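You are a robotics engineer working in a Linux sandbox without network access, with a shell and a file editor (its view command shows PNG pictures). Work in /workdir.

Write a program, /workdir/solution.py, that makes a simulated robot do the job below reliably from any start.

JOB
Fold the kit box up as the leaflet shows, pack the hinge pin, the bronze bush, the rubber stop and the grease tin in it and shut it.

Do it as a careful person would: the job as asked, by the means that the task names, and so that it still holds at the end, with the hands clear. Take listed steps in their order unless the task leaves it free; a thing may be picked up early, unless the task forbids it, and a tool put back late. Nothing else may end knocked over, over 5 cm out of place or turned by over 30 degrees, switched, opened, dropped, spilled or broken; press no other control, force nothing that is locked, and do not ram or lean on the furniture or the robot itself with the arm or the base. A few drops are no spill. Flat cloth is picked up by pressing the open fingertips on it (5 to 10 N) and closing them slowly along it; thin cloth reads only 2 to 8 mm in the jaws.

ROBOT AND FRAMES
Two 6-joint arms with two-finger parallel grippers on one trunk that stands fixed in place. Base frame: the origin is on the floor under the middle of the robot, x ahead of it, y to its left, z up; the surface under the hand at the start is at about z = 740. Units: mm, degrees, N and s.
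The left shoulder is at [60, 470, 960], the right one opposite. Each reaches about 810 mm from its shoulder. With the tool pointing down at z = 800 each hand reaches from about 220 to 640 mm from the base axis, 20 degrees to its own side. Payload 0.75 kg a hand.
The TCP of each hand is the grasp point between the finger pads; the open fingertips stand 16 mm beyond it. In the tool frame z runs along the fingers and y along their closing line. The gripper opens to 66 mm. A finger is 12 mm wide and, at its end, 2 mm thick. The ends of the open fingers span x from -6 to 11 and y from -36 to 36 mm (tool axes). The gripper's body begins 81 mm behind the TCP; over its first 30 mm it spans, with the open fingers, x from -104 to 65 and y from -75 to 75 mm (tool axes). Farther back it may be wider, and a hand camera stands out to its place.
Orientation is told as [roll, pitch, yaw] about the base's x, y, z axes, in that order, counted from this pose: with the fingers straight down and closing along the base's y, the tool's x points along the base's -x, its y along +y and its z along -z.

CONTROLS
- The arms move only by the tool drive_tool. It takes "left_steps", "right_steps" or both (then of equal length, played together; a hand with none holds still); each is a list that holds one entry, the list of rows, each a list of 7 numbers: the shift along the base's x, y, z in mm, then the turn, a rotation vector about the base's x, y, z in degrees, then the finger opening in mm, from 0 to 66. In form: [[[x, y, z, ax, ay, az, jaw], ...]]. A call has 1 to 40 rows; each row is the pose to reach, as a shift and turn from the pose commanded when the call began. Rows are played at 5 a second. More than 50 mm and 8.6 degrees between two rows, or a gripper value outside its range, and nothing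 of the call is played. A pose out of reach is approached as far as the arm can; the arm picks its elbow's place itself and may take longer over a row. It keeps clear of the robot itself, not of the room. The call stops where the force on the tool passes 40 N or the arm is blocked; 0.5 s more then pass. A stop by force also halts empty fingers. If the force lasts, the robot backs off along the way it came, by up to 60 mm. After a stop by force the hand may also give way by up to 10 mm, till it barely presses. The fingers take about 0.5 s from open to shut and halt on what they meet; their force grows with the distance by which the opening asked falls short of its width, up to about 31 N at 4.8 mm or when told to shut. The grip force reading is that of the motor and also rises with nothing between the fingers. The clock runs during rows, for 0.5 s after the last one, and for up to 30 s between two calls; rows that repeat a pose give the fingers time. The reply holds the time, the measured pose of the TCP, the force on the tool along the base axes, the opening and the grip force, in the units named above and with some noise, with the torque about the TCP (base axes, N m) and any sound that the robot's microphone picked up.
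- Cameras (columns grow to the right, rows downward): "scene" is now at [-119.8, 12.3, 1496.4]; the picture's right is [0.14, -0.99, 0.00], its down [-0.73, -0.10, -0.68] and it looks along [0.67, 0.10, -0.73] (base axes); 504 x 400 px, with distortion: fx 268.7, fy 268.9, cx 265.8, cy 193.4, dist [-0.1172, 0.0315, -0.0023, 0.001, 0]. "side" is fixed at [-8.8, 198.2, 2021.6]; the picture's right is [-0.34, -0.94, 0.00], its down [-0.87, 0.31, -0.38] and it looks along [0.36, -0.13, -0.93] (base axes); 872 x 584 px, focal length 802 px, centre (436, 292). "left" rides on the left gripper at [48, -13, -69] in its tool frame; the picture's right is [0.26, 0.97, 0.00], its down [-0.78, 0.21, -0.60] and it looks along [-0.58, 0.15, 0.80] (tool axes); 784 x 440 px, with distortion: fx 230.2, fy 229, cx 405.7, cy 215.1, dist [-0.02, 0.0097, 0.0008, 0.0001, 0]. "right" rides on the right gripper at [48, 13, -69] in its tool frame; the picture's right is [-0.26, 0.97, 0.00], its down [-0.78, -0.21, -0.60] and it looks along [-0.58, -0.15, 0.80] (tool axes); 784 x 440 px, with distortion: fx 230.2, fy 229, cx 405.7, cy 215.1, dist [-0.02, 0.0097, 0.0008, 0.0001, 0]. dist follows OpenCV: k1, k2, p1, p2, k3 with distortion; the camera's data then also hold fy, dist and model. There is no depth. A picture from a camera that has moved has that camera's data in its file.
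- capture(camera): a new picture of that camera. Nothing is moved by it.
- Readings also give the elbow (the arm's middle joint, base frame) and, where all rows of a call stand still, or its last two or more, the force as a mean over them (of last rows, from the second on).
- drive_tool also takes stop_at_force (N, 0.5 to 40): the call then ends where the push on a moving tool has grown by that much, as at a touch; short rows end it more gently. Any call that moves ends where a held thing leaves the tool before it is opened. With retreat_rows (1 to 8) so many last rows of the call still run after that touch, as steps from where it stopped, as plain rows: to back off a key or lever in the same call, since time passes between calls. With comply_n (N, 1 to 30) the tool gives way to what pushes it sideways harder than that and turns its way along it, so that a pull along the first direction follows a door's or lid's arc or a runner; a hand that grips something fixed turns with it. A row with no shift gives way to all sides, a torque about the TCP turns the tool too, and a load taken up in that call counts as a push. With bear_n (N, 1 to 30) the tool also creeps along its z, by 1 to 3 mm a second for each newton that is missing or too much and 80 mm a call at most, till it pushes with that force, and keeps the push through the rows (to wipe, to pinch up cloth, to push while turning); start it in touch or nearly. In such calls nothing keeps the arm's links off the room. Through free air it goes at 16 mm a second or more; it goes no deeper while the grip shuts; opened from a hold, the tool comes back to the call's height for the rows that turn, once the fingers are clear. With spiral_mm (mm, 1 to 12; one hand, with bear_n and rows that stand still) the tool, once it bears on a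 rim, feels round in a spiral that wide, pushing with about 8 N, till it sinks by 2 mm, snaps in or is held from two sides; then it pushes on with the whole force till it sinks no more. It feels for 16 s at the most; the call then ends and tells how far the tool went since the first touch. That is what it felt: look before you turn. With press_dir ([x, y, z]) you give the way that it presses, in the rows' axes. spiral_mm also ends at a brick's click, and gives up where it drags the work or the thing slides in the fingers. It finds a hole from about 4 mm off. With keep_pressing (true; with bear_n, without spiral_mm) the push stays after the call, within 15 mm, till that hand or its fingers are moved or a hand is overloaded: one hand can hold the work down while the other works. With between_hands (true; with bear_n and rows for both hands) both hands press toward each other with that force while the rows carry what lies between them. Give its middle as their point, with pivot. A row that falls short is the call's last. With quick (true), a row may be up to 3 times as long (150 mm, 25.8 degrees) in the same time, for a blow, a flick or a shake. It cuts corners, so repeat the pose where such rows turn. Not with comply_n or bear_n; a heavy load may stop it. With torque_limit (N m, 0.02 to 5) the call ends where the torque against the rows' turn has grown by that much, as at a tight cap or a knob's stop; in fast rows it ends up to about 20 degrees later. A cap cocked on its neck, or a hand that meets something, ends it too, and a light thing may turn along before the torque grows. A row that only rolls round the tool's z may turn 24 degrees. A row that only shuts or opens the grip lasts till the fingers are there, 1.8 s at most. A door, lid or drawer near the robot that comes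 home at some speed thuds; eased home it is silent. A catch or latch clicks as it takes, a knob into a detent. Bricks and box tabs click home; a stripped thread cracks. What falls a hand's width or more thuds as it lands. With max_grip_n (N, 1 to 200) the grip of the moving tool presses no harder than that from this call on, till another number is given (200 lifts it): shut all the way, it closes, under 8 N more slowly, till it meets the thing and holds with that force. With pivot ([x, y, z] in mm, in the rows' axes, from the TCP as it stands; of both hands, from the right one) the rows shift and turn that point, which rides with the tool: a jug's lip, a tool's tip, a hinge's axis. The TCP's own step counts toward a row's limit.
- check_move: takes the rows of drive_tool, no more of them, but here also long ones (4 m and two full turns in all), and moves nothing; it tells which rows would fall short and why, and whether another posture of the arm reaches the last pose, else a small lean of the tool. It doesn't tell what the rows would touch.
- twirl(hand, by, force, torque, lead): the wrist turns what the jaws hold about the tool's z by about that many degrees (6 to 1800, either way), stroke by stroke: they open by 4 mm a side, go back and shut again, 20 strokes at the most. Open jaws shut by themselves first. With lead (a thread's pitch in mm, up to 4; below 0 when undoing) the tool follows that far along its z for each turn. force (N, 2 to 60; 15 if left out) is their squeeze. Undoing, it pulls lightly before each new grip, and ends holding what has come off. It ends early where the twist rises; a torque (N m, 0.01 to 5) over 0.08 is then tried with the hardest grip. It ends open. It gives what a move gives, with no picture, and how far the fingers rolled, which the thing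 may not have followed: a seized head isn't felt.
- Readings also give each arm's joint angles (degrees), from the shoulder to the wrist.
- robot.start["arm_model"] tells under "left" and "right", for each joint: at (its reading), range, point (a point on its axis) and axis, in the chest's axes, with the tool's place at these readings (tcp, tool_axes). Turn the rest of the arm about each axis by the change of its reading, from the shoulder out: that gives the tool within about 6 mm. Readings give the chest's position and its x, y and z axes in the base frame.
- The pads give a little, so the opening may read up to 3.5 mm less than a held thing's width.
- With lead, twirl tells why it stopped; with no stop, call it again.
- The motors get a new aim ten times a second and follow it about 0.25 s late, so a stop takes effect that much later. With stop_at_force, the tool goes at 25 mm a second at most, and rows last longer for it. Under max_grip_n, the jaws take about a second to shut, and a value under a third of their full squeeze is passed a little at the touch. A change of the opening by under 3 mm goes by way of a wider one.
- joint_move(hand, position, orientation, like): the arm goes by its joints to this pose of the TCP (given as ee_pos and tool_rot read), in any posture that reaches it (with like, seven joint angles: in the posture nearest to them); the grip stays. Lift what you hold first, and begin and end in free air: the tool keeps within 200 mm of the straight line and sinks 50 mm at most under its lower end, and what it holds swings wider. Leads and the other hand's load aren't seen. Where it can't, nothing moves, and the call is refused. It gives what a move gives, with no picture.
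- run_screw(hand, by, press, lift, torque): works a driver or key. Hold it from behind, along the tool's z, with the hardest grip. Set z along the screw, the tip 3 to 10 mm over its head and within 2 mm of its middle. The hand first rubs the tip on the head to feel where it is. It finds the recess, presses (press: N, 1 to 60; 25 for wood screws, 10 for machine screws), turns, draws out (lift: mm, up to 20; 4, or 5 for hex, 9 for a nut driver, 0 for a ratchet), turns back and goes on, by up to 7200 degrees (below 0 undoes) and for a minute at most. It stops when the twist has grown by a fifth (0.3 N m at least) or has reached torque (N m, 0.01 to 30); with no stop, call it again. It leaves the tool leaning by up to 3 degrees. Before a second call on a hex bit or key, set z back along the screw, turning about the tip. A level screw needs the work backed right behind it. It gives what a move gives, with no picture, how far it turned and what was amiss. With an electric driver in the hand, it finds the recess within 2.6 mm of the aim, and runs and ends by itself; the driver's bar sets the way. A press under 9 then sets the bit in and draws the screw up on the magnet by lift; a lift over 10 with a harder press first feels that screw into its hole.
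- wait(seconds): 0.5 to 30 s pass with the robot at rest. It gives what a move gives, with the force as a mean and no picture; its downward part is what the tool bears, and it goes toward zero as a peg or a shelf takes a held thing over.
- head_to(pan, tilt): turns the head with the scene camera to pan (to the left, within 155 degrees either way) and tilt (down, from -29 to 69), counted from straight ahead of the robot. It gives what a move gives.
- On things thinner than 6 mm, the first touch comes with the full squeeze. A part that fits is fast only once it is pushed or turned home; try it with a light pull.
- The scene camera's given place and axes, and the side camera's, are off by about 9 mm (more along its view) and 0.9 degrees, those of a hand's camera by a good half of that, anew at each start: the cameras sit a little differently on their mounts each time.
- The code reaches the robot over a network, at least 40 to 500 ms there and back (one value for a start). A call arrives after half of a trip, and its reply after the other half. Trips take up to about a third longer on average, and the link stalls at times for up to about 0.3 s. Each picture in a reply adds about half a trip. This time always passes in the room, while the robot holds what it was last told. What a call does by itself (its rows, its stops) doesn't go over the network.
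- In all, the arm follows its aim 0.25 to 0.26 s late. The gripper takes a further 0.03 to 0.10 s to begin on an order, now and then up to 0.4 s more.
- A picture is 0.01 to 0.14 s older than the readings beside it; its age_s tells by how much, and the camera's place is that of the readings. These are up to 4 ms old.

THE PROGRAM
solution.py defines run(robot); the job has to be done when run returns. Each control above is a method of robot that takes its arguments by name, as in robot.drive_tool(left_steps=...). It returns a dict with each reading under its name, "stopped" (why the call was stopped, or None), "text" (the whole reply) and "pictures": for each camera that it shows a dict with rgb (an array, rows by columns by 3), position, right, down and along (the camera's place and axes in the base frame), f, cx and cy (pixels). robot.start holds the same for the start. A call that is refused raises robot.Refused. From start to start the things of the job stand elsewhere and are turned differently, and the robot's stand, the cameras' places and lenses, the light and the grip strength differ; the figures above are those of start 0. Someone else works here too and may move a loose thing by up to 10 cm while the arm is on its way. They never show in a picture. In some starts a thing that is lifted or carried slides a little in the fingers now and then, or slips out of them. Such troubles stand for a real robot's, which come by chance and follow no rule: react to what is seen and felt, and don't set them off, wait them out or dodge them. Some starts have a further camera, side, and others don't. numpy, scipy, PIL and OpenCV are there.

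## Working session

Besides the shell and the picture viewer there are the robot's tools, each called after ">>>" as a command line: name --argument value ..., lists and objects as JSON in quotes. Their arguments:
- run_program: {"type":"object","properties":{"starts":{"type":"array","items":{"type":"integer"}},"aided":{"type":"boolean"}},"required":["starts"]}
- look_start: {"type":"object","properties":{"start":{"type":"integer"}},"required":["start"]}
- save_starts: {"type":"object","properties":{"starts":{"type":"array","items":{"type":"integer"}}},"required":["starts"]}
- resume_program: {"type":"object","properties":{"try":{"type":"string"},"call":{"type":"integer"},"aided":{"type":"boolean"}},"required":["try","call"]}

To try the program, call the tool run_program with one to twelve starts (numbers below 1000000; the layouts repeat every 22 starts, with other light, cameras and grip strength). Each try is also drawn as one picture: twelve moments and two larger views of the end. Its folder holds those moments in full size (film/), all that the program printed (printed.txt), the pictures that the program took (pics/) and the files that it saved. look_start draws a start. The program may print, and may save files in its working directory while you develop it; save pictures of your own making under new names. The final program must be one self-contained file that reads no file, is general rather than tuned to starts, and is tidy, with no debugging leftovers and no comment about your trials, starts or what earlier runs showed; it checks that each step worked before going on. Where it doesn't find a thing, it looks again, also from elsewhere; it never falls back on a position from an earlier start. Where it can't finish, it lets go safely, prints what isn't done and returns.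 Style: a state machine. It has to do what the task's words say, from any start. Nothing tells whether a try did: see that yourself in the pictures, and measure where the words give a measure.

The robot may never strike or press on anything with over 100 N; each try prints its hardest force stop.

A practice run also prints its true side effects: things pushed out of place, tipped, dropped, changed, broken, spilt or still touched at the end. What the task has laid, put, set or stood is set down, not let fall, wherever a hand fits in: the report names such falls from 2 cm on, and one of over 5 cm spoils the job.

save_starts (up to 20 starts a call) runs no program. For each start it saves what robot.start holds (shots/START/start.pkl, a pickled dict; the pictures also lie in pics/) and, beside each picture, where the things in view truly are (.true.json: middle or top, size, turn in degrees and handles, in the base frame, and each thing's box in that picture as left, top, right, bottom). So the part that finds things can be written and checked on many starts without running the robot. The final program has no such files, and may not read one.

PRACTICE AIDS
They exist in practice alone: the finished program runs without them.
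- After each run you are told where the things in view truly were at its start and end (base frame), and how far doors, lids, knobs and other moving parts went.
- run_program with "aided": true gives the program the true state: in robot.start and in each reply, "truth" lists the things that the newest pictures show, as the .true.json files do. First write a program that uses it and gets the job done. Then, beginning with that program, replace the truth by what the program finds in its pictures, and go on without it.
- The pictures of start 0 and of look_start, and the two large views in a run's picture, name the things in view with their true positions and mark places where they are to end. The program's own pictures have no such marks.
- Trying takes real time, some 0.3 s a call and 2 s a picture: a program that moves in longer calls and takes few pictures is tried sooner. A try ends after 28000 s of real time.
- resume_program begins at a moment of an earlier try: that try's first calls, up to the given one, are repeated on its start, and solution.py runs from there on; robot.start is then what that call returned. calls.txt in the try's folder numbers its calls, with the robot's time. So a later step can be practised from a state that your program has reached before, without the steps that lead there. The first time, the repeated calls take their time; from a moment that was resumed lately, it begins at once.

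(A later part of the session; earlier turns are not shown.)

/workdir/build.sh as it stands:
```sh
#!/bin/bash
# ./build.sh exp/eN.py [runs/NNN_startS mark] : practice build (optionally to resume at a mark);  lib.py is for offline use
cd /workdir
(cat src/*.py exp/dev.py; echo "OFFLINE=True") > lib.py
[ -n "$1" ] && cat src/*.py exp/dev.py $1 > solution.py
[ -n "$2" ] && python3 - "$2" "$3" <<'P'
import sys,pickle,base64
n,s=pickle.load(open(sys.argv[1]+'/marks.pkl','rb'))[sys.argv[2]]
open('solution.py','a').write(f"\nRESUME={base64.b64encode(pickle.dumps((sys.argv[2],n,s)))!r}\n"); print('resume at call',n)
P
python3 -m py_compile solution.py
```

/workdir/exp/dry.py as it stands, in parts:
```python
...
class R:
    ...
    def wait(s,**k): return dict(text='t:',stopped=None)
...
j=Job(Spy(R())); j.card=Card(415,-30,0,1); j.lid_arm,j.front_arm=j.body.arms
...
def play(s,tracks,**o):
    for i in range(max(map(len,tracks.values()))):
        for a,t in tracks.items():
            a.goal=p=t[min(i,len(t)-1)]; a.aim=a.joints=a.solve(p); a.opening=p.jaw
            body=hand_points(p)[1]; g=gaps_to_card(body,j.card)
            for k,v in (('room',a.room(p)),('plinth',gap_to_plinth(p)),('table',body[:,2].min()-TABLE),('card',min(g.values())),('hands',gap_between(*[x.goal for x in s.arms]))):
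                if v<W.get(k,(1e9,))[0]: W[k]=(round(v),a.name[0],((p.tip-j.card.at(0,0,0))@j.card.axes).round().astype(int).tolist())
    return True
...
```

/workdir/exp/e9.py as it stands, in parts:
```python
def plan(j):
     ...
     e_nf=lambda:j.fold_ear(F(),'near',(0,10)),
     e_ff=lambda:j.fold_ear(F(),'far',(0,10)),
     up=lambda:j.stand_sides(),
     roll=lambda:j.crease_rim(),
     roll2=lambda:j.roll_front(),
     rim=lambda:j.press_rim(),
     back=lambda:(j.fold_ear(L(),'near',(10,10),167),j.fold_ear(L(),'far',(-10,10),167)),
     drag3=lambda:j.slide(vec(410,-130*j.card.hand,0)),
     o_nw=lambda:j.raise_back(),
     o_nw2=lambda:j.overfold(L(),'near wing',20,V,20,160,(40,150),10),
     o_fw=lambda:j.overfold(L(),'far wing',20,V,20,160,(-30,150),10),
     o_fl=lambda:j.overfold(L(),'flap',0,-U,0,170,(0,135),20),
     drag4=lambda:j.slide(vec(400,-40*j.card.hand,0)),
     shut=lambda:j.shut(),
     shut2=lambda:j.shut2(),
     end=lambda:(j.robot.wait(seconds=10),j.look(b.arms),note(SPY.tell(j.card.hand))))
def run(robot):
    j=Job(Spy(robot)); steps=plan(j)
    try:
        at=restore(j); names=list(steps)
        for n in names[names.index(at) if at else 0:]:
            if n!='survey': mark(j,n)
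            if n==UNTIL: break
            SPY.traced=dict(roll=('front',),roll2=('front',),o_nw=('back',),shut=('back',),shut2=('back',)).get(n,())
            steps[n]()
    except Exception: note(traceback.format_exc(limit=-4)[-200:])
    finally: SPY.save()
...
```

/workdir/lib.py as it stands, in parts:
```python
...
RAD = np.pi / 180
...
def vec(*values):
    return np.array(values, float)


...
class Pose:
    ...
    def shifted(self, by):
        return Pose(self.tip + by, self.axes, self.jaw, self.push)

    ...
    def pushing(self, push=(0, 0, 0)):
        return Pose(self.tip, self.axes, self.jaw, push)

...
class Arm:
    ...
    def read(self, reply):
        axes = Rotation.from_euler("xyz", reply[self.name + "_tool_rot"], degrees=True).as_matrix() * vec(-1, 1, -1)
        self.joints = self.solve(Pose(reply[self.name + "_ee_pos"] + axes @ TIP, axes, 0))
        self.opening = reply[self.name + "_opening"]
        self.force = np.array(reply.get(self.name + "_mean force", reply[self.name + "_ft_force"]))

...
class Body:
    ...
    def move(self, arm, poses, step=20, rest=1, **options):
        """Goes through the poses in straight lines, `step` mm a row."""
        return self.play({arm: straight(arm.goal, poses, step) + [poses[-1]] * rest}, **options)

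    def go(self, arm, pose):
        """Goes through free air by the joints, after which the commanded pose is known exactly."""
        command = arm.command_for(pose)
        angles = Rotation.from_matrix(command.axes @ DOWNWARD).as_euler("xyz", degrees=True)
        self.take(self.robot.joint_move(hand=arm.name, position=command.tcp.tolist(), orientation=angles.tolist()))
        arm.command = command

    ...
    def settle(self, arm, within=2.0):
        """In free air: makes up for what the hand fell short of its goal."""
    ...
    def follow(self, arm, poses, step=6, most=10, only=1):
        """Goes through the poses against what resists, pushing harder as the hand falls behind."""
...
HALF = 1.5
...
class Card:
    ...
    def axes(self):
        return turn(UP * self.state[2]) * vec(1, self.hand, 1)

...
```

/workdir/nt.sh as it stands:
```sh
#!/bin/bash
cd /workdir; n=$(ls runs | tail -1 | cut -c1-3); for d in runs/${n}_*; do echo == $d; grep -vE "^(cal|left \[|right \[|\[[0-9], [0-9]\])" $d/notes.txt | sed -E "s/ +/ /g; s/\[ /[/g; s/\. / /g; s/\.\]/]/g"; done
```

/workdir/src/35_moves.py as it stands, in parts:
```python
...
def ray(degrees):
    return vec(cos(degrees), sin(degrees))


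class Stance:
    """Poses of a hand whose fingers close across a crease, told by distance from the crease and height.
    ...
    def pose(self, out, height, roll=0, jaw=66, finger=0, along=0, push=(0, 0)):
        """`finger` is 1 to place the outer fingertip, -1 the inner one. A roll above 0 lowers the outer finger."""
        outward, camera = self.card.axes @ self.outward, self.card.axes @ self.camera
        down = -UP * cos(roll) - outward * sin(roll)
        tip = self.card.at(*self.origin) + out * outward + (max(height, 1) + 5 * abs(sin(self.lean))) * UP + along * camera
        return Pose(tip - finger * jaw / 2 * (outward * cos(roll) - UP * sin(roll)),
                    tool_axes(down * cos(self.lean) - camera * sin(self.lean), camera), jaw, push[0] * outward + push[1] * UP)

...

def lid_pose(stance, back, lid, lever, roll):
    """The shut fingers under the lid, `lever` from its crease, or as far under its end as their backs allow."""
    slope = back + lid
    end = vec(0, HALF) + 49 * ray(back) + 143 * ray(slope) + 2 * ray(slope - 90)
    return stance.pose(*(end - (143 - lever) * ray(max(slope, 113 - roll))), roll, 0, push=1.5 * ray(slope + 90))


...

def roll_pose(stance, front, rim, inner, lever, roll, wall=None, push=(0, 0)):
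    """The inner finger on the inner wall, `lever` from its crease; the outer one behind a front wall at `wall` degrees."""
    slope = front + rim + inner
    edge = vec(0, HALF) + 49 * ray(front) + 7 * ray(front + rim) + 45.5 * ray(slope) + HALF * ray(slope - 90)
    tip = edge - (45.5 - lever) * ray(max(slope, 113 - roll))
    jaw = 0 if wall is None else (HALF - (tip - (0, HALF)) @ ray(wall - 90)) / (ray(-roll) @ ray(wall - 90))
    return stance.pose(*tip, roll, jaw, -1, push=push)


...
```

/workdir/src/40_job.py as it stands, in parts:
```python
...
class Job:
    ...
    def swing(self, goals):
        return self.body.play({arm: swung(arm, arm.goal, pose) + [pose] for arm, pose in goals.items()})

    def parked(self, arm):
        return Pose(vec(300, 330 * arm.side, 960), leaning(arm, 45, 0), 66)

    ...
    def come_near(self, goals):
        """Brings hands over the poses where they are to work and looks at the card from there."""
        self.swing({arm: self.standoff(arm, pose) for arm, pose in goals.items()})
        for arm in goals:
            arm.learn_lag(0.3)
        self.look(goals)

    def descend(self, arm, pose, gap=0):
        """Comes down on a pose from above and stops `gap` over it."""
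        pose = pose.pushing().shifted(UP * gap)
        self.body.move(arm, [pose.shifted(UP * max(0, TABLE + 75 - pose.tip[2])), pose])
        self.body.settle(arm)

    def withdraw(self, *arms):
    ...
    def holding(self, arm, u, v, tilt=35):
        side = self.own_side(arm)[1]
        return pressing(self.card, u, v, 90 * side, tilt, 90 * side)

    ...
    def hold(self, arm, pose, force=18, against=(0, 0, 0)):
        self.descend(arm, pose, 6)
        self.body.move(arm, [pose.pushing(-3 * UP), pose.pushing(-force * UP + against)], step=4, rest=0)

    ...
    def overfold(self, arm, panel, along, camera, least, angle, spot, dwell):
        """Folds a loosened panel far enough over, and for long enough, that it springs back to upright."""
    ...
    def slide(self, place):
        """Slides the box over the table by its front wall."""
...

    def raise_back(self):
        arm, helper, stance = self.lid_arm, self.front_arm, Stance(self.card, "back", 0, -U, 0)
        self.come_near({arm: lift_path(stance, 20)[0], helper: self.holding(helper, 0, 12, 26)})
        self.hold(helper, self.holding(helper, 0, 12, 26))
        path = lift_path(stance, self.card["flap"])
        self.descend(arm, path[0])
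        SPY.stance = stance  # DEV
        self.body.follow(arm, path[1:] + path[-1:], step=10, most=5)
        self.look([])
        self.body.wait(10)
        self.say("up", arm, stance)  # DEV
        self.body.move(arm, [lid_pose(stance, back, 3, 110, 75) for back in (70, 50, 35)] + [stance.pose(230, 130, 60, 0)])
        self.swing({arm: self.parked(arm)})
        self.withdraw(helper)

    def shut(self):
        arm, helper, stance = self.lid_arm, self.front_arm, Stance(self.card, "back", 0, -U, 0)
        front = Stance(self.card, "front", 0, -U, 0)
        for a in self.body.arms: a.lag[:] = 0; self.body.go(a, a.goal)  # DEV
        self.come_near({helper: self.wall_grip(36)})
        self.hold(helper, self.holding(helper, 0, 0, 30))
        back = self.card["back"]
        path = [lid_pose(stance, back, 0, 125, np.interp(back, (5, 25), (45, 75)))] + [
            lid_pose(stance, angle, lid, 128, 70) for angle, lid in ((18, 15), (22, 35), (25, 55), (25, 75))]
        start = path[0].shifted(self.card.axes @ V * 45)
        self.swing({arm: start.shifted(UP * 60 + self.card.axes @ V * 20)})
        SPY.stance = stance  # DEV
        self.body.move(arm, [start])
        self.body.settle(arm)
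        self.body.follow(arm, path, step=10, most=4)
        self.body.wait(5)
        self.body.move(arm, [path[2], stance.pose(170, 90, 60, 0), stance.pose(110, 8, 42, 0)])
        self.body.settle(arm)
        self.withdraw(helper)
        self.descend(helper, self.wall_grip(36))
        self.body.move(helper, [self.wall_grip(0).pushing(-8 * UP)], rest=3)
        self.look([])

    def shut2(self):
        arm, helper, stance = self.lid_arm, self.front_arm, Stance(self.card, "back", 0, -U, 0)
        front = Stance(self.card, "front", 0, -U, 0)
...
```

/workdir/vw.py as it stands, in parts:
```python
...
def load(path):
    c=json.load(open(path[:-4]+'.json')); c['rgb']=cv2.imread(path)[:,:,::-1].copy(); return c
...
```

```bash
cd /workdir; python3 - <<'P'
import re
s=open('src/35_moves.py').read()
a=s.index('def lid_pose'); b=s.index('def roll_pose')
s=s[:a]+'''def lid_point(back, lid, lever=143):
    return vec(0, HALF) + 49 * ray(back) + lever * ray(back + lid)


def flap_grip(stance, back, lid, flap, pull=0, jaw=0):
    """The fingers clamped on the flap's edge, pulling the lid taut."""
    slope = back + lid + flap
    return stance.pose(*(lid_point(back, lid) + 25 * ray(slope)), 90 - slope, jaw, push=pull * ray(back + lid + 15))


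def hoist_path(stance):
    """The fingers take the flap, swing the lid up till the back wall stands, and then fold the flap in."""
    return [stance.pose(out, height, 36, jaw, 1) for out, height, jaw in ((240, 3, 50), (221, 3, 50), (210, 14, 25))] + [
        flap_grip(stance, *row) for row in (
            (0, 0, 54, 0), (12, 8, 40, 4), (30, 8, 30, 4), (48, 8, 20, 4), (64, 8, 8, 4), (78, 8, 0, 4), (90, 8, -5, 4),
            (75, 4, 10, 2), (60, 2, 30, 1), (45, 0, 60, 0), (42, 0, 85, 0), (40, 0, 108, 0))]


def lid_push(stance, back, lid, lever=52, push=(0, 0)):
    """The inner fingertip on the lid's back; the outer one is on the back wall once that stands."""
    tip = lid_point(back, lid, lever) + 2 * ray(back + lid - 90)
    span = tip - (2, 36) if back >= 90 else 66 * ray(110)
    return stance.pose(*tip, np.arctan2(span[1], -span[0]) / RAD, min(66, np.linalg.norm(span)), -1, push=push)


def flap_push(stance, lid, flap, push=(0, 0)):
    """The shut fingers, coming from the front wall's side, on the back of the flap."""
    out, height = lid_point(90, lid) + 25 * ray(90 + lid + flap) + 2.5 * ray(lid + flap)
    return stance.pose(-153 - out, height, 55, 0, push=push)


'''+s[b:]
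open('src/35_moves.py','w').write(s)
s=open('src/40_job.py').read()
a=s.index('    def raise_back')
s=s[:a]+'''    def raise_back(self):
        arm, helper = self.lid_arm, self.front_arm
        stance = self.stance(arm, "back", 0, -U, hoist_path, 20)
        self.come_near({arm: hoist_path(stance)[0], helper: self.holding(helper, 0, 20)})
        self.hold(helper, self.holding(helper, 0, 20))
        path = hoist_path(stance)
        SPY.stance = stance  # DEV
        self.descend(arm, path[0])
        self.body.move(arm, path[1:4], step=6, rest=3)
        self.say(f"gripped {stance.lean}", arm, stance)  # DEV
        self.body.follow(arm, path[4:10], step=15, most=0.01)
        self.body.wait(10)
        self.body.follow(arm, path[10:], step=15, most=0.01)
        self.body.move(arm, [flap_grip(stance, 45, 0, 55), flap_grip(stance, 45, 0, 55, jaw=50)], rest=2)
        self.body.move(arm, [arm.goal.shifted(-40 * arm.goal.axes[:, 2])])
        self.swing({arm: self.parked(arm)})
        self.withdraw(helper)

    def shut(self):
        arm, helper, stance = self.lid_arm, self.front_arm, Stance(self.card, "back", 0, -U, 0)
        front = Stance(self.card, "front", 0, -U, 0)
        self.come_near({helper: front.pose(12, 38, 55, 0)})
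        self.descend(helper, front.pose(12, 38, 55, 0))
        self.body.move(helper, [front.pose(2, 38, 55, 0)], step=4)
        self.swing({arm: stance.pose(200, 170, 70, 66, -1)})
        self.body.go(arm, stance.pose(190, 120, 70, 66, -1))
        self.body.move(arm, [stance.pose(120, 76, 70, 66, -1)])
        self.body.settle(arm)
        SPY.stance = stance  # DEV
        self.body.follow(arm, [lid_push(stance, back, lid, push=(-force, 0)) for back, lid, force in (
            (47, 5, 0), (58, 8, 1), (70, 12, 1.5), (81, 16, 2), (90, 25, 3), (90, 38, 3), (90, 50, 3), (90, 60, 3), (90, 68, 3))], most=5)
        self.look([])

    def shut2(self):
        arm, helper, stance = self.lid_arm, self.front_arm, Stance(self.card, "back", 0, -U, 0)
        front = SPY.stance = Stance(self.card, "front", 0, -U, 0)
        self.body.move(helper, [front.pose(32, 58, 55, 0), front.pose(32, 105, 55, 0), flap_push(front, 68, 25)])
        self.body.settle(helper)
        self.say("ready", helper, front)  # DEV
        self.body.follow(helper, [flap_push(front, 68, flap) for flap in (55, 75, 95, 110, 110)], most=9)
        self.body.play({helper: [flap_push(front, lid, 178 - lid).pushing(helper.goal.push) for lid in (70, 72, 74, 76, 78, 78)],
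                        arm: [lid_push(stance, 90, lid).pushing(arm.goal.push) for lid in (70, 72, 74, 76, 78, 81)]})
        self.say("tucked", helper, front)  # DEV
        self.body.move(helper, [front.pose(10, 62, 55, 0), front.pose(10, 100, 45, 0), front.pose(-25, 95, 35, 0)], step=8)
        self.say("off", helper, front)  # DEV
        SPY.stance = stance  # DEV
        self.body.follow(arm, [lid_push(stance, 90, lid, push=(-3, -4)) for lid in (85, 90)], most=5)
        self.body.move(helper, [front.pose(-25, 52, 35, 0, push=(0, -5))], step=6)
        self.say("pressed", helper, front)  # DEV
        self.look([])
        self.body.wait(20)
        self.say("held", arm, stance)  # DEV
        self.body.move(arm, [stance.pose(15, 50, 20, 66, 1), stance.pose(50, 90, 20, 66, 1)], step=6)
        self.say("lid hand off", arm, stance)  # DEV
        self.withdraw(arm)
        self.withdraw(helper)
'''
open('src/40_job.py','w').write(s)
s=open('exp/e9.py').read()
a=s.index("     o_nw=lambda"); b=s.index("     shut=lambda")
s=s[:a]+'''     o_nw=lambda:j.overfold(L(),'near wing',20,V,20,160,(40,150),10),
     o_fw=lambda:j.overfold(L(),'far wing',20,V,20,160,(-30,150),10),
     o_fl=lambda:([(a.lag.fill(0),b.go(a,a.goal)) for a in b.arms],j.slide(vec(405,-40*j.card.hand,0))),
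     hoist=lambda:j.raise_back(),
'''+s[b:]
s=s.replace("o_nw=('back',),shut=('back',),shut2=('back',)","hoist=('back',),shut=('back',),shut2=('back','front')")
open('exp/e9.py','w').write(s)
P
cat exp/dry.py; ./build.sh exp/e9.py runs/045_start10 o_fl; python3 exp/dry.py exp/e9.py hoist shut shut2 | grep -v "^  \."
```

```text
"""Kinematic dry run of a step list: reach and clearances per step."""
import sys; sys.path.insert(0,'.')
import lib
from lib import *
exec(open(sys.argv[1]).read(),lib.__dict__)
st=pickle.load(open('shots/13/start.pkl','rb'))
class R:
    start=st; Refused=Exception
    def wait(s,**k): return dict(text='t:',stopped=None)
lib.note=lambda *a:None
j=Job(Spy(R())); j.card=Card(415,-30,0,1); j.lid_arm,j.front_arm=j.body.arms
for a in j.body.arms: a.goal=j.parked(a); a.joints=a.solve(a.goal)
W={}
def play(s,tracks,**o):
    for i in range(max(map(len,tracks.values()))):
        for a,t in tracks.items():
            a.goal=p=t[min(i,len(t)-1)]; a.aim=a.joints=a.solve(p); a.opening=p.jaw
            body=hand_points(p)[1]; g=gaps_to_card(body,j.card)
            for k,v in (('room',a.room(p)),('plinth',gap_to_plinth(p)),('table',body[:,2].min()-TABLE),('card',min(g.values())),('hands',gap_between(*[x.goal for x in s.arms]))):
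                if v<W.get(k,(1e9,))[0]: W[k]=(round(v),a.name[0],((p.tip-j.card.at(0,0,0))@j.card.axes).round().astype(int).tolist())
    return True
Body.play=play; Body.wait=lambda s,t:None; Job.look=lambda s,a:None; Job.say=lambda s,t,*a:W.setdefault('say',t)
after=dict(c_fs={'far side':18},c_ns={'near side':18},c_in={'inner':9},c_fw={'far wing':20},c_nw={'near wing':20},c_fl={'flap':22},o_ns={'near side':80},o_fs={'far side':80},e_nb={'near back ear':90},e_fb={'far back ear':90},e_nf={'near front ear':90},e_ff={'far front ear':90},roll={'front':90,'rim':90,'inner':90,'near side':90,'far side':90},back={'back':12},o_nw={'near wing':95},o_fw={'far wing':95},o_fl={'flap':104})
for n,f in list(lib.plan(j).items())[1:]:
    W.clear()
    if n.startswith('c_') or len(sys.argv)>2 and n not in sys.argv[2:] and not n.startswith('drag'): j.card.state[:]=j.card.folded(after.get(n,{})).state
    if len(sys.argv)>2 and n not in sys.argv[2:] and not n.startswith('drag'): continue
    try: f()
    except Trouble as e: print(n,e)
    j.card.state[:]=j.card.folded(after.get(n,{})).state
    if W: print(n,W.pop('say',''),*[f"{k} {v[0]}"+(f" {v[1]}{v[2]}" if v[0]<(3 if k=='room' else 12) else '') for k,v in W.items()])
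resume at call 516Traceback (most recent call last):
  File "/workdir/exp/dry.py", line 28, in <module>
    try: f()
         ~^^
  File "<string>", line 23, in <lambda>
  File "<string>", line 10, in centre
  File "/workdir/lib.py", line 998, in drag
    self.withdraw(*spots)
    ~~~~~~~~~~~~~^^^^^^^^
  File "/workdir/lib.py", line 957, in withdraw
    self.body.go(arm, arm.goal)
    ~~~~~~~~~~~~^^^^^^^^^^^^^^^
  File "/workdir/lib.py", line 257, in go
    self.take(self.robot.joint_move(hand=arm.name, position=command.tcp.tolist(), orientation=angles.tolist()))
              ~~~~~~~~~~~~~~~~~~~~~^^^^^^^^^^^^^^^^^^^^^^^^^^^^^^^^^^^^^^^^^^^^^^^^^^^^^^^^^^^^^^^^^^^^^^^^^^^
  File "/workdir/lib.py", line 1212, in f
    r = getattr(s._r, k)(**kw); s.n += 1; s._eat(r); s.last = r; s.t = r.get('t', s.t)
        ~~~~~~~^^^^^^^^^
AttributeError: 'R' object has no attribute 'joint_move'
```

```bash
cd /workdir; sed -i 's/^Body.play=play; /Body.play=play; Body.go=lambda s,a,p:play(s,{a:[p]}); /' exp/dry.py; python3 exp/dry.py exp/e9.py o_fl hoist shut shut2 | grep -v "^  \."
```

```text
drag  room 26 plinth 111 table 60 card 57 hands 146
drag1  room 26 plinth 170 table 60 card 50 hands 141
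drag3  room 25 plinth 170 table 100 card 48 hands 192
o_fl  room 27 plinth 165 table 100 card 48 hands 202
hoist gripped 20.0 room 8 plinth 89 table 40 card 5 r[0, 20, 4] hands 32
shut  room 25 plinth 81 table 8 l[0, 196, 45] card -1 l[0, 102, 69] hands 111
shut2 ready room 24 plinth 165 table 42 card 48 hands 56
```

```bash
cd /workdir; sed -i 's/-U, hoist_path, 20)/-U, hoist_path, 25)/' src/40_job.py; ./build.sh exp/e9.py runs/045_start10 o_fl
```

```text
resume at call 516
```

>>> resume_program --try "045_start10" --call 516 --aided true

```text
start 10: the program ran to its end; ended at 1096 s after 77 calls; force stops 0; side effects: none; picture: runs/049_start10/film.png
truly, at the start (base frame, mm): kit box middle [398.0, -78.0, 741.0], turned -6.0 degrees; hinge pin middle [347.0, -432.0, 750.0], turned -134.0 degrees; kit box inside top [398.0, -76.0, 743.0], turned -6.0 degrees; bronze bush middle [675.0, -194.0, 750.0], turned -173.0 degrees; rubber stop middle [344.0, 301.0, 750.0], turned -116.0 degrees; grease tin middle [472.0, 345.0, 750.0], turned 21.0 degrees; kit box left lid wing middle [314.0, 132.0, 741.0], turned to 0.0 degrees (shut 90.0, open 0.0); kit box lid middle [419.0, 118.0, 741.0], turned to 0.0 degrees (shut 90.0, open 0.0); kit box left back ear middle [293.0, 34.0, 741.0], turned to 0.0 degrees (shut 90.0, open 0.0); kit box back wall middle [409.0, 23.0, 741.0], turned to -0.0 degrees (shut 90.0, open 0.0); kit box lid flap middle [428.0, 209.0, 741.0], turned to 0.0 degrees (shut 90.0, open 0.0); kit box left front ear middle [272.0, -168.0, 741.0], turned to -0.0 degrees (shut 90.0, open 0.0); kit box front wall middle [388.0, -179.0, 741.0], turned to -0.0 degrees (shut 90.0, open 0.0); kit box wall top middle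 [385.0, -206.0, 741.0], turned to -0.0 degrees (shut 90.0, open 0.0); kit box left side middle [283.0, -66.0, 741.0], turned to 0.0 degrees (shut 90.0, open 0.0); kit box inner wall middle [382.0, -234.0, 741.0], turned to -0.0 degrees (shut 90.0, open 0.0)
truly, at the end (base frame, mm): kit box middle [402.0, -57.0, 741.0], turned 2.0 degrees; hinge pin middle [347.0, -432.0, 750.0], turned -134.0 degrees; kit box inside top [402.0, -56.0, 743.0], turned 2.0 degrees; bronze bush middle [675.0, -194.0, 750.0], turned -173.0 degrees; rubber stop middle [335.0, 306.0, 750.0], turned -138.0 degrees; grease tin middle [472.0, 345.0, 750.0], turned 21.0 degrees; kit box wall top middle [405.0, -131.0, 791.0], turned to 82.6 degrees (shut 90.0, open 0.0); kit box front wall middle [405.0, -134.0, 766.0], turned to 89.5 degrees (shut 90.0, open 0.0); kit box inner wall middle [405.0, -128.0, 767.0], turned to 97.8 degrees (shut 90.0, open 0.0); kit box lid flap middle [405.0, -123.0, 765.0], turned to 83.7 degrees (shut 90.0, open 0.0); kit box back wall middle [400.0, 20.0, 766.0], turned to 87.7 degrees (shut 90.0, open 0.0); kit box lid middle [402.0, -50.0, 788.0], turned to 94.5 degrees (shut 90.0, open 0.0); kit box right back ear middle [464.0, 18.0, 766.0], turned to 90.4 degrees (shut 90.0, open 0.0); kit box left back ear middle [336.0, 13.0, 766.0], turned to 90.2 degrees (shut 90.0, open 0.0); kit box right lid wing middle [487.0, -50.0, 769.0], turned to 97.4 degrees (shut 90.0, open 0.0); kit box right side middle [494.0, -54.0, 766.0], turned to 89.7 degrees (shut 90.0, open 0.0)
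truly, parts that move: kit box left lid wing turns from 90 (shut) to 0 (open) degrees: 0 at the start, 0 to 164.5 on the way, 98.8 at the end; kit box lid turns from 90 (shut) to 0 (open) degrees: 0 at the start, 0 to 94.5 on the way, 94.5 at the end; kit box left back ear turns from 90 (shut) to 0 (open) degrees: 0 at the start, 0 to 101.7 on the way, 90.2 at the end; kit box back wall turns from 90 (shut) to 0 (open) degrees: -0 at the start, -0.1 to 91 on the way, 87.7 at the end; kit box lid flap turns from 90 (shut) to 0 (open) degrees: 0 at the start, -4.4 to 104.5 on the way, 83.7 at the end; kit box left front ear turns from 90 (shut) to 0 (open) degrees: -0 at the start, -0 to -0 on the way, -0 at the end; kit box front wall turns from 90 (shut) to 0 (open) degrees: -0 at the start, -0 to 89.7 on the way, 89.5 at the end; kit box wall top turns from 90 (shut) to 0 (open) degrees: -0 at the start, -0 to 82.6 on the way, 82.6 at the end
```

```bash
cd /workdir; ./nt.sh
```

```text
== runs/049_start10
== o_fl @516 t=0 #516 box 411,-132,0 fbe=102 fs=89 fw=98 inner=98 nbe=101 ns=89 nw=99 rim=81
== hoist @528 t=954.2 #528 box 409,-44,0 fbe=102 fs=89 flap=21 front=90 inner=98 nbe=101 ns=89 nw=99 rim=81
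gripped 25.0 [201 27 -0] j2 m[-0 5 -4] #535 box 408,-41,0 back=2 flap=46 lid=4
  [193 82 -1] j2 m[-1 3 -0] p[-0 3 2] #536 box 408,-40,1 TILT 1 back=14 flap=34 lid=8
  [162 135 1] j2 m[1 3 2] p[-0 2 3] #537 box 407,-38,1 TILT 1 back=30 flap=25
  [118 177 1] j2 m[1 2 3] p[-0 1 4] #538 box 406,-37,1 TILT 1 back=49 flap=17
  [72 201 0] j2 m[0 -1 5] p[-0 0 4] #539 box 406,-37,1 TILT 1 back=65 flap=8
  [25 212 -1] j2 m[-1 -2 5] p[-0 -1 4] #540 box 406,-37,1 TILT 1 back=79 flap=0 lid=6
  [-18 214 -2] j2 m[-2 -3 4] p[-0 -2 4] #541 box 406,-37,1 TILT 1 back=91 flap=-4
  [40 210 -1] j2 m[-1 2 5] p[-0 -0 2] #543 box 405,-38,1 TILT 1 back=76 flap=8 lid=4
  [90 192 0] j2 m[0 2 4] p[-0 0 1] #544 box 405,-38,1 TILT 1 back=61 flap=25
  [128 162 1] j2 m[1 2 -0] p[-0 0 0] #545 box 405,-38,1 back=46 flap=53
  [128 154 -0] j2 m[-0 1 -3] p[0 0 -0] #546 box 405,-38,1 back=43 flap=79
  [128 143 -1] j2 m[-1 -2 -4] p[0 0 -0] #547 box 405,-38,1 back=41 flap=104
== shut @552 t=1006.1 #552 box 406,-37,2 back=44 fbe=102 fs=89 flap=52 front=90 inner=98 nbe=101 ns=89 rim=81
  [90 16 -1] j66 m[-1 -0 -1] p[0 0 0] #561 box 406,-51,1 back=51
  [70 27 2] j66 m[2 2 1] p[-0 -1 -0] #562 box 406,-51,2 back=63
  [47 36 2] j66 m[2 1 0] p[-0 -0 0] #563 box 406,-50,2 TILT 1 back=76 lid=2
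  [24 43 2] j66 m[2 2 -4] p[-0 -1 1] #564 box 406,-49,2 TILT 2 back=87
  [2 39 0] j66 m[0 0 -3] p[0 -2 -1] #565 box 407,-51,2 TILT 1 back=91 lid=19
  [2 35 -1] j66 m[-1 0 1] p[1 -3 -2] #566 box 408,-52,1 lid=35
  [3 35 -1] j66 m[-2 -0 1] p[0 -2 -1] #567 box 408,-52,1 lid=48
  [1 37 -1] j63 m[-1 1 -1] p[-0 -1 -1] #568 box 407,-52,2 lid=58
  [1 40 1] j61 m[1 1 -4] p[-1 -1 -1] #569 box 407,-52,2 lid=63
== shut2 @571 t=1033.7 #571 box 407,-52,2 back=91 fbe=102 fw=98 flap=52 front=90 inner=98 lid=64 nbe=102 nw=99 rim=81
ready [4 104 1] j0 m[1 -0 2] #572 box 405,-53,2 
  [4 93 -1] j0 m[-1 2 -0] p[0 0 0] #573 box 405,-52,2 flap=57 lid=66
  [-2 85 -1] j0 m[-1 2 0] p[0 1 -0] #574 box 405,-52,2 flap=74
  [-8 80 -1] j0 m[-1 2 1] p[1 1 -0] #575 box 405,-52,2 flap=90
  [-14 78 -2] j0 m[-2 3 1] p[1 2 -1] #576 box 406,-52,3 flap=102 lid=68
  [-15 78 -2] j0 m[-2 2 1] p[1 3 -1] #577 box 406,-52,3 back=89 flap=104
tucked [-9 53 -2] j0 m[-2 0 2] #578 box 406,-52,2 back=88 fbe=98 flap=94 lid=81 nbe=98
off [-25 95 -1] j0 m[-1 0 0] #579 box 405,-54,2 fbe=96 nbe=96
  [-4 38 5] j58 m[5 6 -2] p[0 -3 -4] #580 box 403,-57,2 fbe=94 flap=91 lid=87 nbe=94
  [-4 38 5] j57 m[5 6 -3] p[0 -2 -5] #581 box 403,-57,2 flap=88 lid=92
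pressed [-22 47 2] j0 m[2 3 5] #582 box 403,-57,2 flap=86 lid=94
held [-53 53 1] j56 m[5 6 -0] #585 box 403,-57,2 flap=84
lid hand off [-13 112 0] j66 m[0 1 0] #586 box 403,-57,2 
== end @590 t=1084.2 #590 box 402,-57,2 back=88 fbe=90 fs=90 fw=97 flap=84 front=90 inner=98 lid=94 nbe=90 rim=83
#593 box 402,-57,2 back=88 fbe=90 fs=90 fw=97 flap=84 front=90 inner=98 lid=94 nbe=90 rim=83
```

View /workdir/runs/049_start10/film.png

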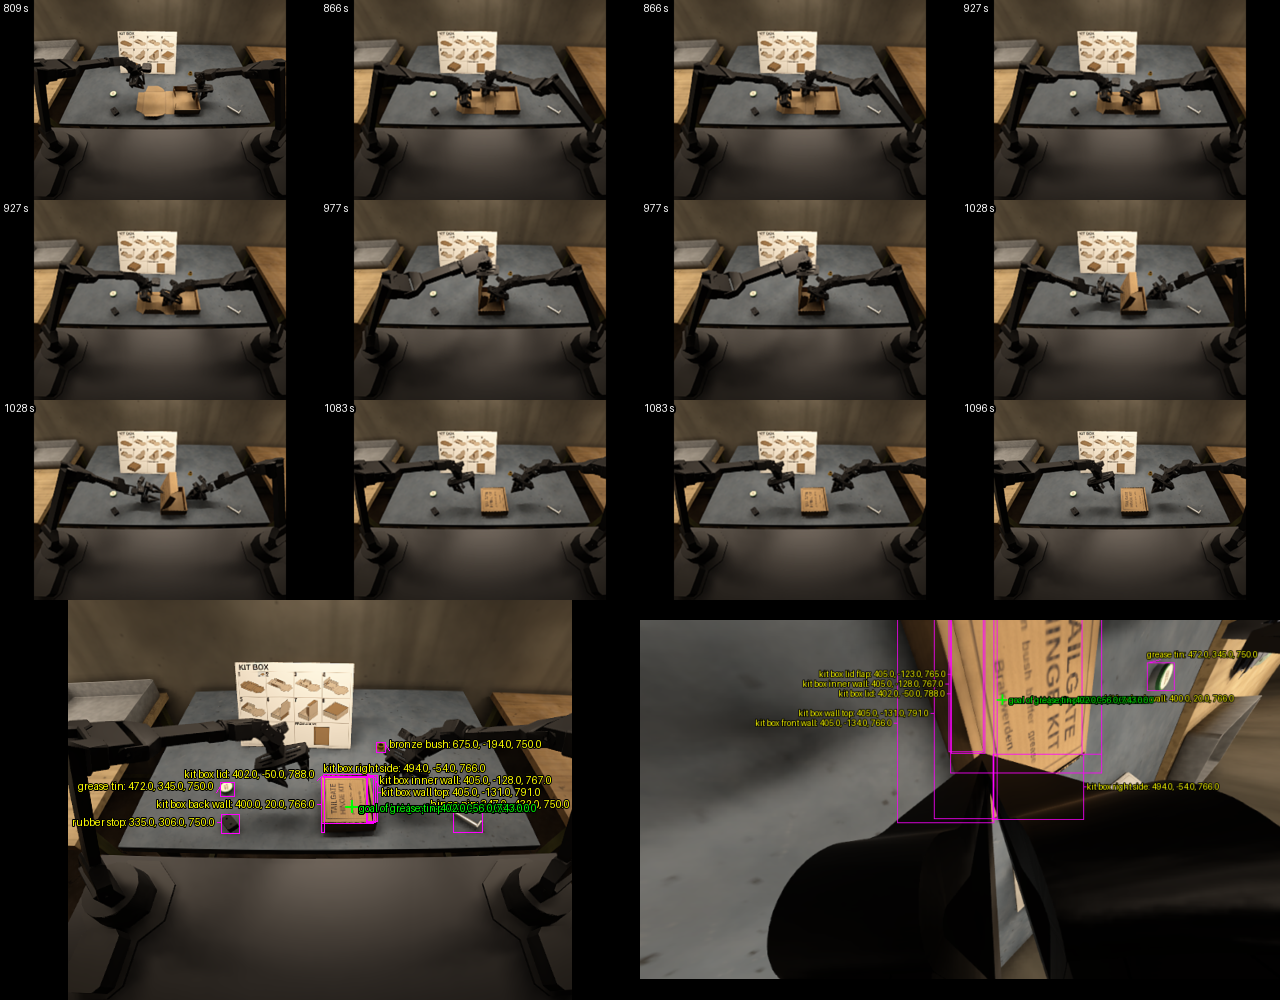

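```bash
cd /workdir
mkdir -p bak; cp -r src bak/src_049; cp exp/e9.py bak/e9_049.py
```

```text
(no output)
```

```bash
cd /workdir; cat exp/lay.py | head -30; python3 - <<'P'
import json,glob
for s in range(22):
    T={}
    for f in glob.glob(f'shots/{s}/pics/*.true.json'):
        for t in json.load(open(f))['things']: T[t['name']]=t
    print(s,*[f"{n.split()[1][:4]} {T[n]['centre'][0]:.0f},{T[n]['centre'][1]:.0f}"+(f",{T[n]['yaw']:.0f}" if n in('kit box','hinge pin','rubber stop') else '') for n in ('kit box','hinge pin','bronze bush','rubber stop','grease tin') if n in T], 'side' if glob.glob(f'shots/{s}/pics/*side.png') else '', [n for n in T if not n.startswith('kit') and n not in ('hinge pin','bronze bush','rubber stop','grease tin')] or '',sep=' | ')
P
```

```text
import sys; sys.path.insert(0,'.')
from lib import *
import json,glob
EDGE={**{s:200 for s in(1,8,9,11,13,17,19)},**{s:255 for s in(2,3,6,10,12,16,18,21)},**{s:300 for s in(0,4,5,7,14,15,20)}}
def truth(s):
    T={}
    for f in glob.glob(f'shots/{s}/pics/*.true.json'):
        d=json.load(open(f)); d=d if isinstance(d,list) else d['things']
        for t in d: T[t['name']]=t
    return T
def tcard(T):
    b=T['kit box']; return Card(*b['centre'][:2],wrap(b['yaw'],180),1 if abs(b['yaw'])<90 else -1)
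ITEMS=('hinge pin','bronze bush','rubber stop','grease tin')
if __name__=='__main__':
    tiles=[]
    for s in range(22):
        T=truth(s); c=tcard(T); st=pickle.load(open(f'shots/{s}/start.pkl','rb'))
        xs,ys=np.arange(760,160,-3.),np.arange(570,-570,-3.)
        im=np.clip(View(st['pictures']['side']).from_above(xs,ys,742)[0][...,::-1]*1.5,0,255).astype('uint8').copy()
        px=lambda p:(int((570-p[1])/3),int((760-p[0])/3))
        for n in ITEMS: cv2.circle(im,px(T[n]['centre']),int(T[n]['size'][0]/6),(0,0,255),1)
        k=Card(420,-40*c.hand,0,c.hand)
        for p in k.edges()[0][~EDGE_CREASED]: cv2.circle(im,px(p),0,(0,255,0),1)
        cv2.putText(im,str(s),(3,15),0,.5,(255,255,255)); tiles.append(im)
    tiles+=[tiles[0]*0]*2
    cv2.imwrite('pics/v.png',np.vstack([np.hstack(tiles[i:i+4]) for i in range(0,24,4)]))
    print(T['hinge pin'],T['kit box'],T['kit box left side'])
0 | box 475,-29,-8 | pin 400,-307,39 | bush 646,-242 | stop 330,223,170 | tin 393,342 | side | 
1 | box 339,95,-179 | pin 336,-328,-95 | bush 517,-478 | stop 550,382,63 | tin 422,355 | side | 
2 | box 383,-41,164 | pin 456,-492,55 | bush 521,-273 | stop 490,270,56 | tin 381,247 | side | 
3 | box 437,65,-8 | pin 538,-310,148 | bush 333,-300 | stop 312,370,-79 | tin 283,247 | side | 
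4 | box 443,-93,-153 | pin 400,-342,-64 | bush 333,-316 | stop 407,264,-75 | tin 428,500 | side | 
5 | box 471,140,151 | pin 665,-189,-141 | bush 455,-319 | stop 632,499,-55 | tin 446,457 | side | 
6 | box 396,7,164 | pin 366,-354,-101 | bush 542,-301 | stop 563,367,-109 | tin 372,304 | side | 
7 | box 432,-84,-1 | pin 478,-337,81 | bush 440,-486 | stop 397,404,-94 | tin 635,325 | side | 
8 | box 477,-65,1 | pin 432,-327,20 | bush 468,-264 | stop 372,325,106 | tin 561,347 | side | 
9 | box 332,-7,-17 | pin 269,-363,108 | bush 343,-325 | stop 318,377,-97 | tin 634,183 | side | 
10 | box 398,-78,-6 | pin 347,-432,-134 | bush 675,-194 | stop 344,301,-116 | tin 472,345 | side | 
11 | box 471,-76,11 | pin 377,-385,117 | bush 337,-296 | stop 612,424,125 | tin 353,341 | side | 
12 | box 411,-54,-15 | pin 522,-364,-26 | bush 330,-391 | stop 494,474,-114 | tin 346,312 | side | 
13 | box 455,-109,5 | pin 421,-362,17 | bush 277,-309 | stop 362,298,-116 | tin 318,422 | side | 
14 | box 472,-21,18 | pin 555,-426,171 | bush 596,-300 | stop 516,381,170 | tin 666,254 | side | 
15 | box 444,-2,7 | pin 511,-447,6 | bush 581,-298 | stop 392,365,-19 | tin 634,233 | side | 
16 | box 433,60,33 | pin 381,-380,-134 | bush 405,-274 | stop 564,366,-166 | tin 372,421 | side | 
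17 | box 422,-96,-11 | pin 602,-361,-100 | bush 276,-284 | stop 245,283,-42 | tin 366,317 | side | 
18 | box 461,-161,-11 | pin 489,-408,77 | bush 355,-462 | stop 401,284,104 | tin 587,324 | side | 
19 | box 421,-23,19 | pin 378,-327,41 | bush 553,-295 | stop 337,354,42 | tin 583,248 | side | 
20 | box 443,-7,16 | pin 480,-330,53 | bush 382,-311 | stop 565,316,19 | tin 488,349 | side | 
21 | box 458,-141,-2 | pin 474,-462,-102 | bush 336,-355 | stop 322,239,115 | tin 585,230 | side | 
```

View /workdir/pics/m_scene0.png

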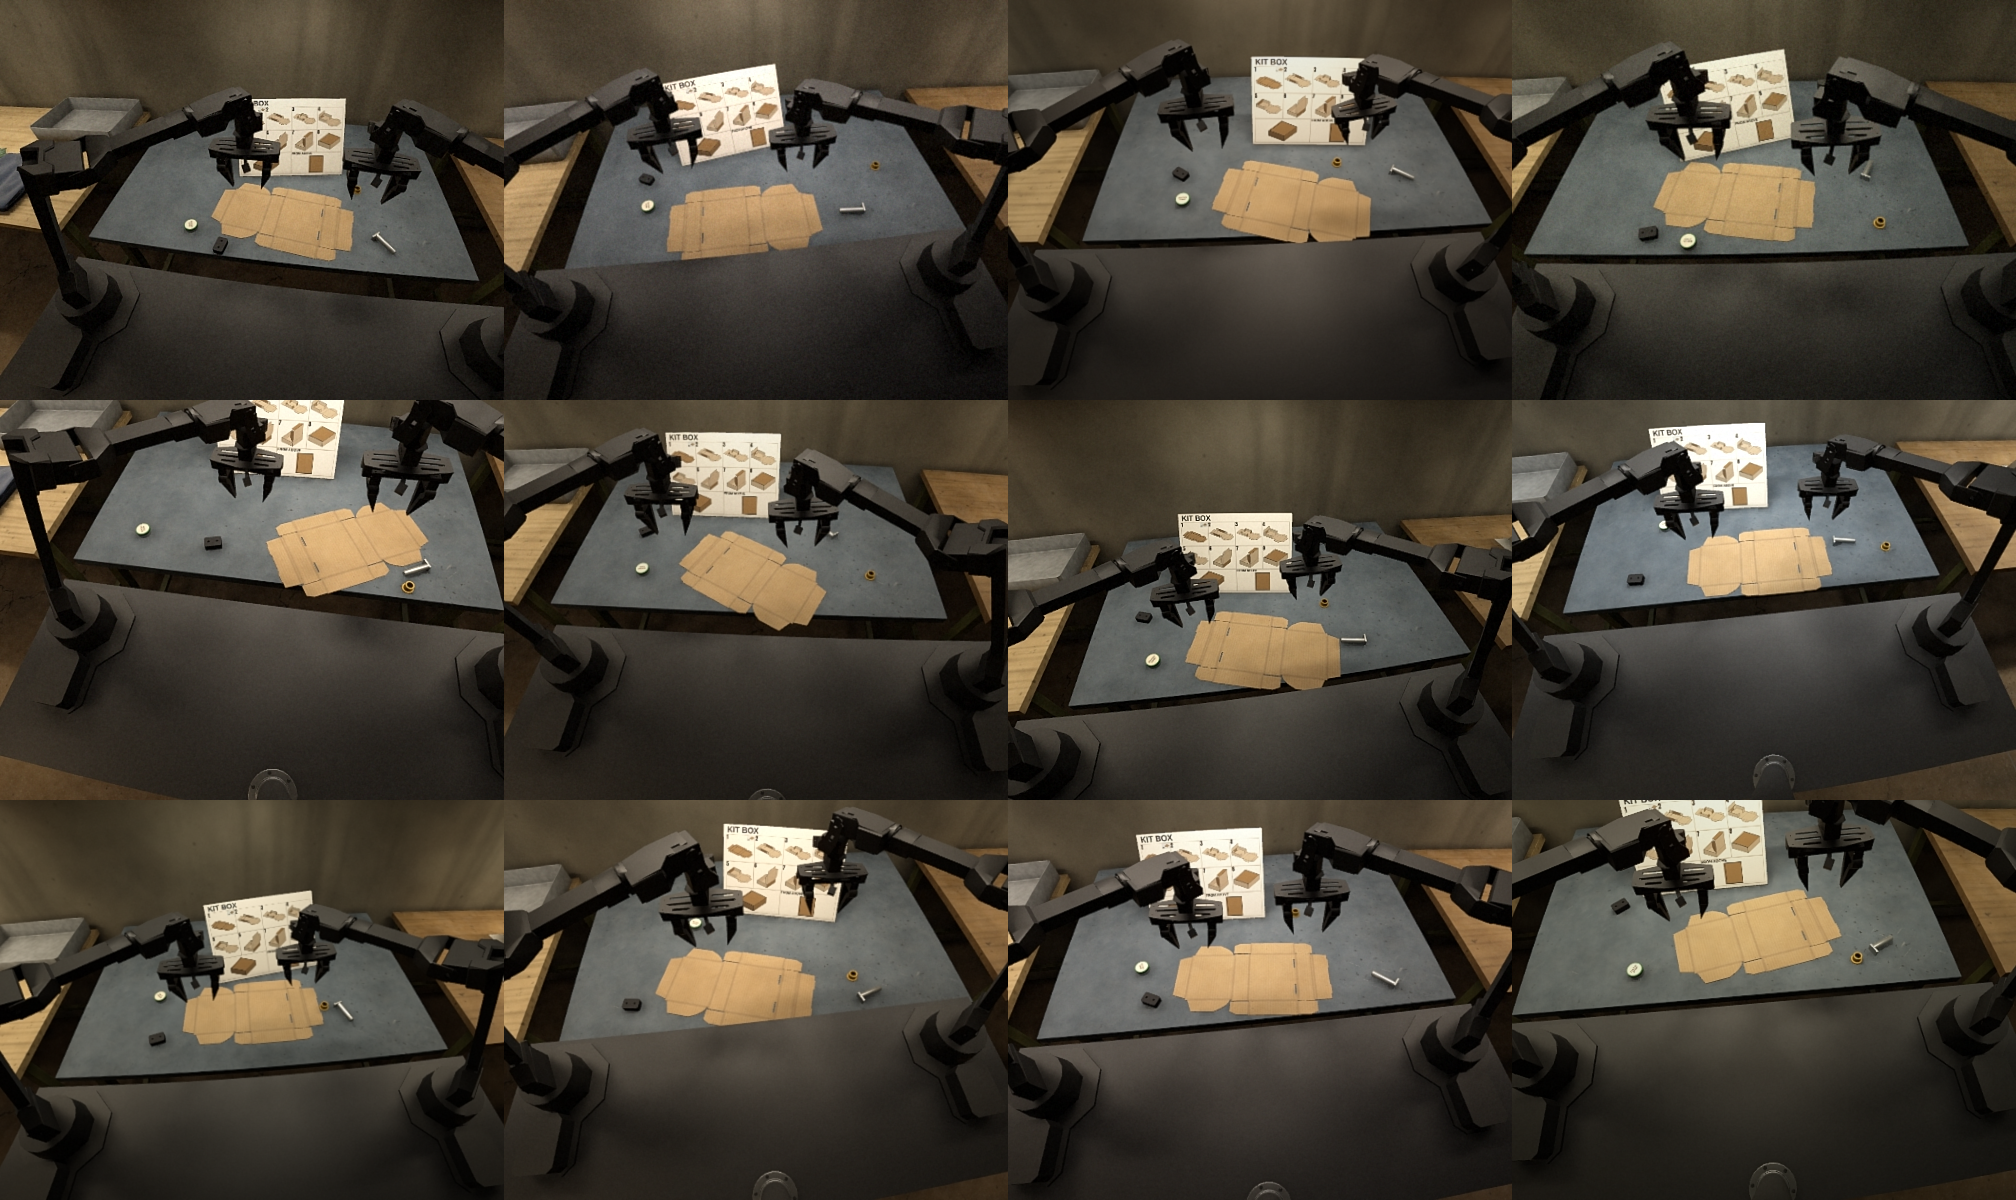

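```bash
cd /workdir; df -h . | tail -1; du -sh runs; grep -n "def stand_sides" -A22 runs/032_start10/solution.py | cut -c1-170; for n in 039 042; do echo "== $n"; sed -E "s/ +/ /g; s/\[ /[/g; s/\. / /g; s/\.\]/]/g" runs/${n}_start10/notes.txt | head -32 | cut -c1-120; done; cat runs/049_start10/pics/$(ls runs/049_start10/pics | head -1) | head -c 600
```

```text
/dev/vda        252G  3.6G   78G   5% /
2.1G	runs
== 039
== roll @348 t=0 #348 box 419,-33,0 fbe=84 ffe=85 fs=86 front=42 inner=29 nbe=87 nfe=87 ns=90 rim=4
open [3 56 1] j66 m[1 -0 -1] #354 box 418,-32,0 
shut [29 37 0] j2 m[0 -1 -1] #355 box 418,-32,0 front=50 inner=10 rim=2
  [31 37 -0] j3 m[-0 -3 -3] p[0 0 -5] #356 box 418,-32,0 front=52 inner=12 rim=12
  [43 26 -0] j5 m[-1 5 4] p[0 0 -11] #357 box 418,-32,0 front=33 inner=23 rim=33
  [46 22 0] j5 m[0 4 3] p[0 0 -7] #358 box 418,-32,0 front=26 rim=50
  [49 18 0] j3 m[0 5 1] p[0 0 -5] #359 box 418,-32,0 front=19 inner=17 rim=70
  [51 13 1] j3 m[1 5 1] p[0 0 -4] #360 box 418,-32,0 front=13 inner=25 rim=79
  [52 12 1] j4 m[1 5 0] p[0 0 -4] #361 box 419,-32,1 front=10 inner=31 rim=82
dwelt [48 10 0] j3 m[0 4 1] #362 box 419,-31,1 rim=86
free [89 100 -1] j0 m[-1 -1 0] #364 box 419,-31,1 front=22 inner=20 rim=48
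== roll2 @364 t=663.8 #364 box 419,-31,1 fbe=84 ffe=84 fs=86 front=22 inner=20 nbe=87 ns=90 rim=48
  [37 57 1] j0 m[1 1 -1] p[0 0 0] #366 box 419,-31,1 front=31 inner=26
  [24 54 4] j26 m[4 -6 -2] p[1 3 -1] #367 box 419,-31,1 front=53 inner=29 rim=56
  [3 55 4] j28 m[4 -6 -5] p[0 2 -1] #368 box 419,-31,1 ffe=87 front=72 rim=67
  [-15 50 4] j32 m[4 -16 -13] p[-0 3 -3] #369 box 419,-31,1 ffe=92 fs=90 front=77 inner=38 nfe=89 rim=78
  [-18 46 4] j31 m[5 -18 -19] p[0 3 -17] #370 box 419,-31,1 ffe=93 front=82 inner=60 nfe=92 rim=68
  [-18 45 4] j31 m[4 -20 -24] p[-0 2 -16] #371 box 419,-31,1 inner=56 rim=72
  [-20 44 4] j24 m[4 -20 -23] p[-0 1 -14] #372 box 419,-31,1 nfe=90
== rim @372 t=677.0 #372 box 419,-31,1 fbe=84 ffe=92 fs=92 front=83 inner=55 nbe=87 nfe=90 ns=91 rim=73
roll 35 [-13 49 7] j0 m[7 -5 2] #374 box 418,-31,1 ffe=89 front=78 inner=44
roll 24 [-9 50 6] j0 m[6 -11 -5] #376 box 418,-31,1 rim=75
roll 12 [-9 50 6] j0 m[6 -11 -5] #378 box 418,-31,1 
roll 0 [-9 49 6] j0 m[6 -11 -4] #380 box 418,-31,1 
later [-9 49 6] j0 m[6 -11 -4] #381 box 418,-31,1 
== back @384 t=701.5 #384 box 418,-31,1 fbe=84 ffe=84 fs=88 front=32 inner=30 nbe=87 nfe=87 rim=49
== 042
== roll2 @364 t=0 #364 box 419,-31,1 fbe=84 ffe=84 fs=86 front=22 inner=20 nbe=87 ns=90 rim=48
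  [36 10 1] j66 m[1 0 -1] p[0 0 0] #366 box 419,-31,1 front=25 nfe=86
  [27 21 3] j66 m[3 -2 2] p[1 2 -1] #367 box 419,-31,1 front=42
  [16 30 3] j66 m[3 -1 3] p[1 2 0] #368 box 419,-31,1 front=62 nfe=88
  [2 38 3] j66 m[3 -1 -1] p[0 2 2] #369 box 419,-31,1 ffe=89 front=86 nfe=89
  [-1 38 1] j38 m[1 -3 -2] p[-0 2 -2] #370 box 419,-30,1 ffe=92 front=90 inner=27 rim=52
  [-0 31 3] j34 m[3 -1 2] p[-0 2 -7] #371 box 419,-30,1 front=88 inner=39 rim=70
  [-1 27 5] j33 m[5 -3 2] p[-0 2 -6] #372 box 419,-30,1 fs=88 front=90 inner=43 rim=82
  [-1 24 4] j33 m[4 -3 -3] p[-0 2 -2] #373 box 419,-30,1 inner=45 rim=87
 !call 374: stopped in row 2 (right hand): the held thing left the tool; the commanded pose is now the measured one
  [-1 19 2] j28 m[2 -3 -4] p[-0 2 -2] #375 box 420,-30,1 ffe=91 inner=52 rim=96
== rim @375 t=680.9 #375 box 420,-30,1 fbe=84 ffe=91 fs=90 front=90 inner=52 nbe=87 nfe=90 ns=90 rim=96
 !call 376: stopped in row 1 (right hand): the held thing left the tool; the commanded pose is now the measured one
roll 0 [-27 12 3] j27 m[3 -3 -1] #378 box 419,-30,1 inner=57 rim=97
roll 4 [-24 13 3] j22 m[3 -6 -2] #380 box 419,-28,1 front=89 inner=64 rim=95
roll 8 [-17 15 3] j16 m[3 -7 -3] #382 box 418,-29,1 inner=91 rim=78
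roll 12 [-15 15 4] j14 m[3 -6 -3] #384 box 418,-29,1 inner=102 rim=72
roll 0 [-13 12 3] j12 m[3 -4 -2] #386 box 419,-30,1 
roll -6 [-12 11 3] j12 m[3 -4 -2] #388 box 419,-29,1 front=90 inner=108 rim=69
 !call 390: heard: click, click
roll -12 [-14 9 2] j12 m[2 -6 -1] #390 box 421,-25,1 inner=101 rim=79
== back @393 t=709.4 #393 box 420,-23,0 fbe=84 ffe=90 fs=90 front=90 inner=100 nbe=86 nfe=90 rim=79
{"position": [261.3, 346.5, 1048.9], "right": [0.4864, 0.8701, -0.08], "down": [0.7133, -0.3426, 0.6114], "along": [0.5046, -0.3544, -0.7872], "f": 230.2, "cx": 405.7, "cy": 215.1, "fy": 229.0, "dist": [-0.02, 0.0097, 0.0008, 0.0001, 0], "model": "radial", "age_s": 0.035}
```

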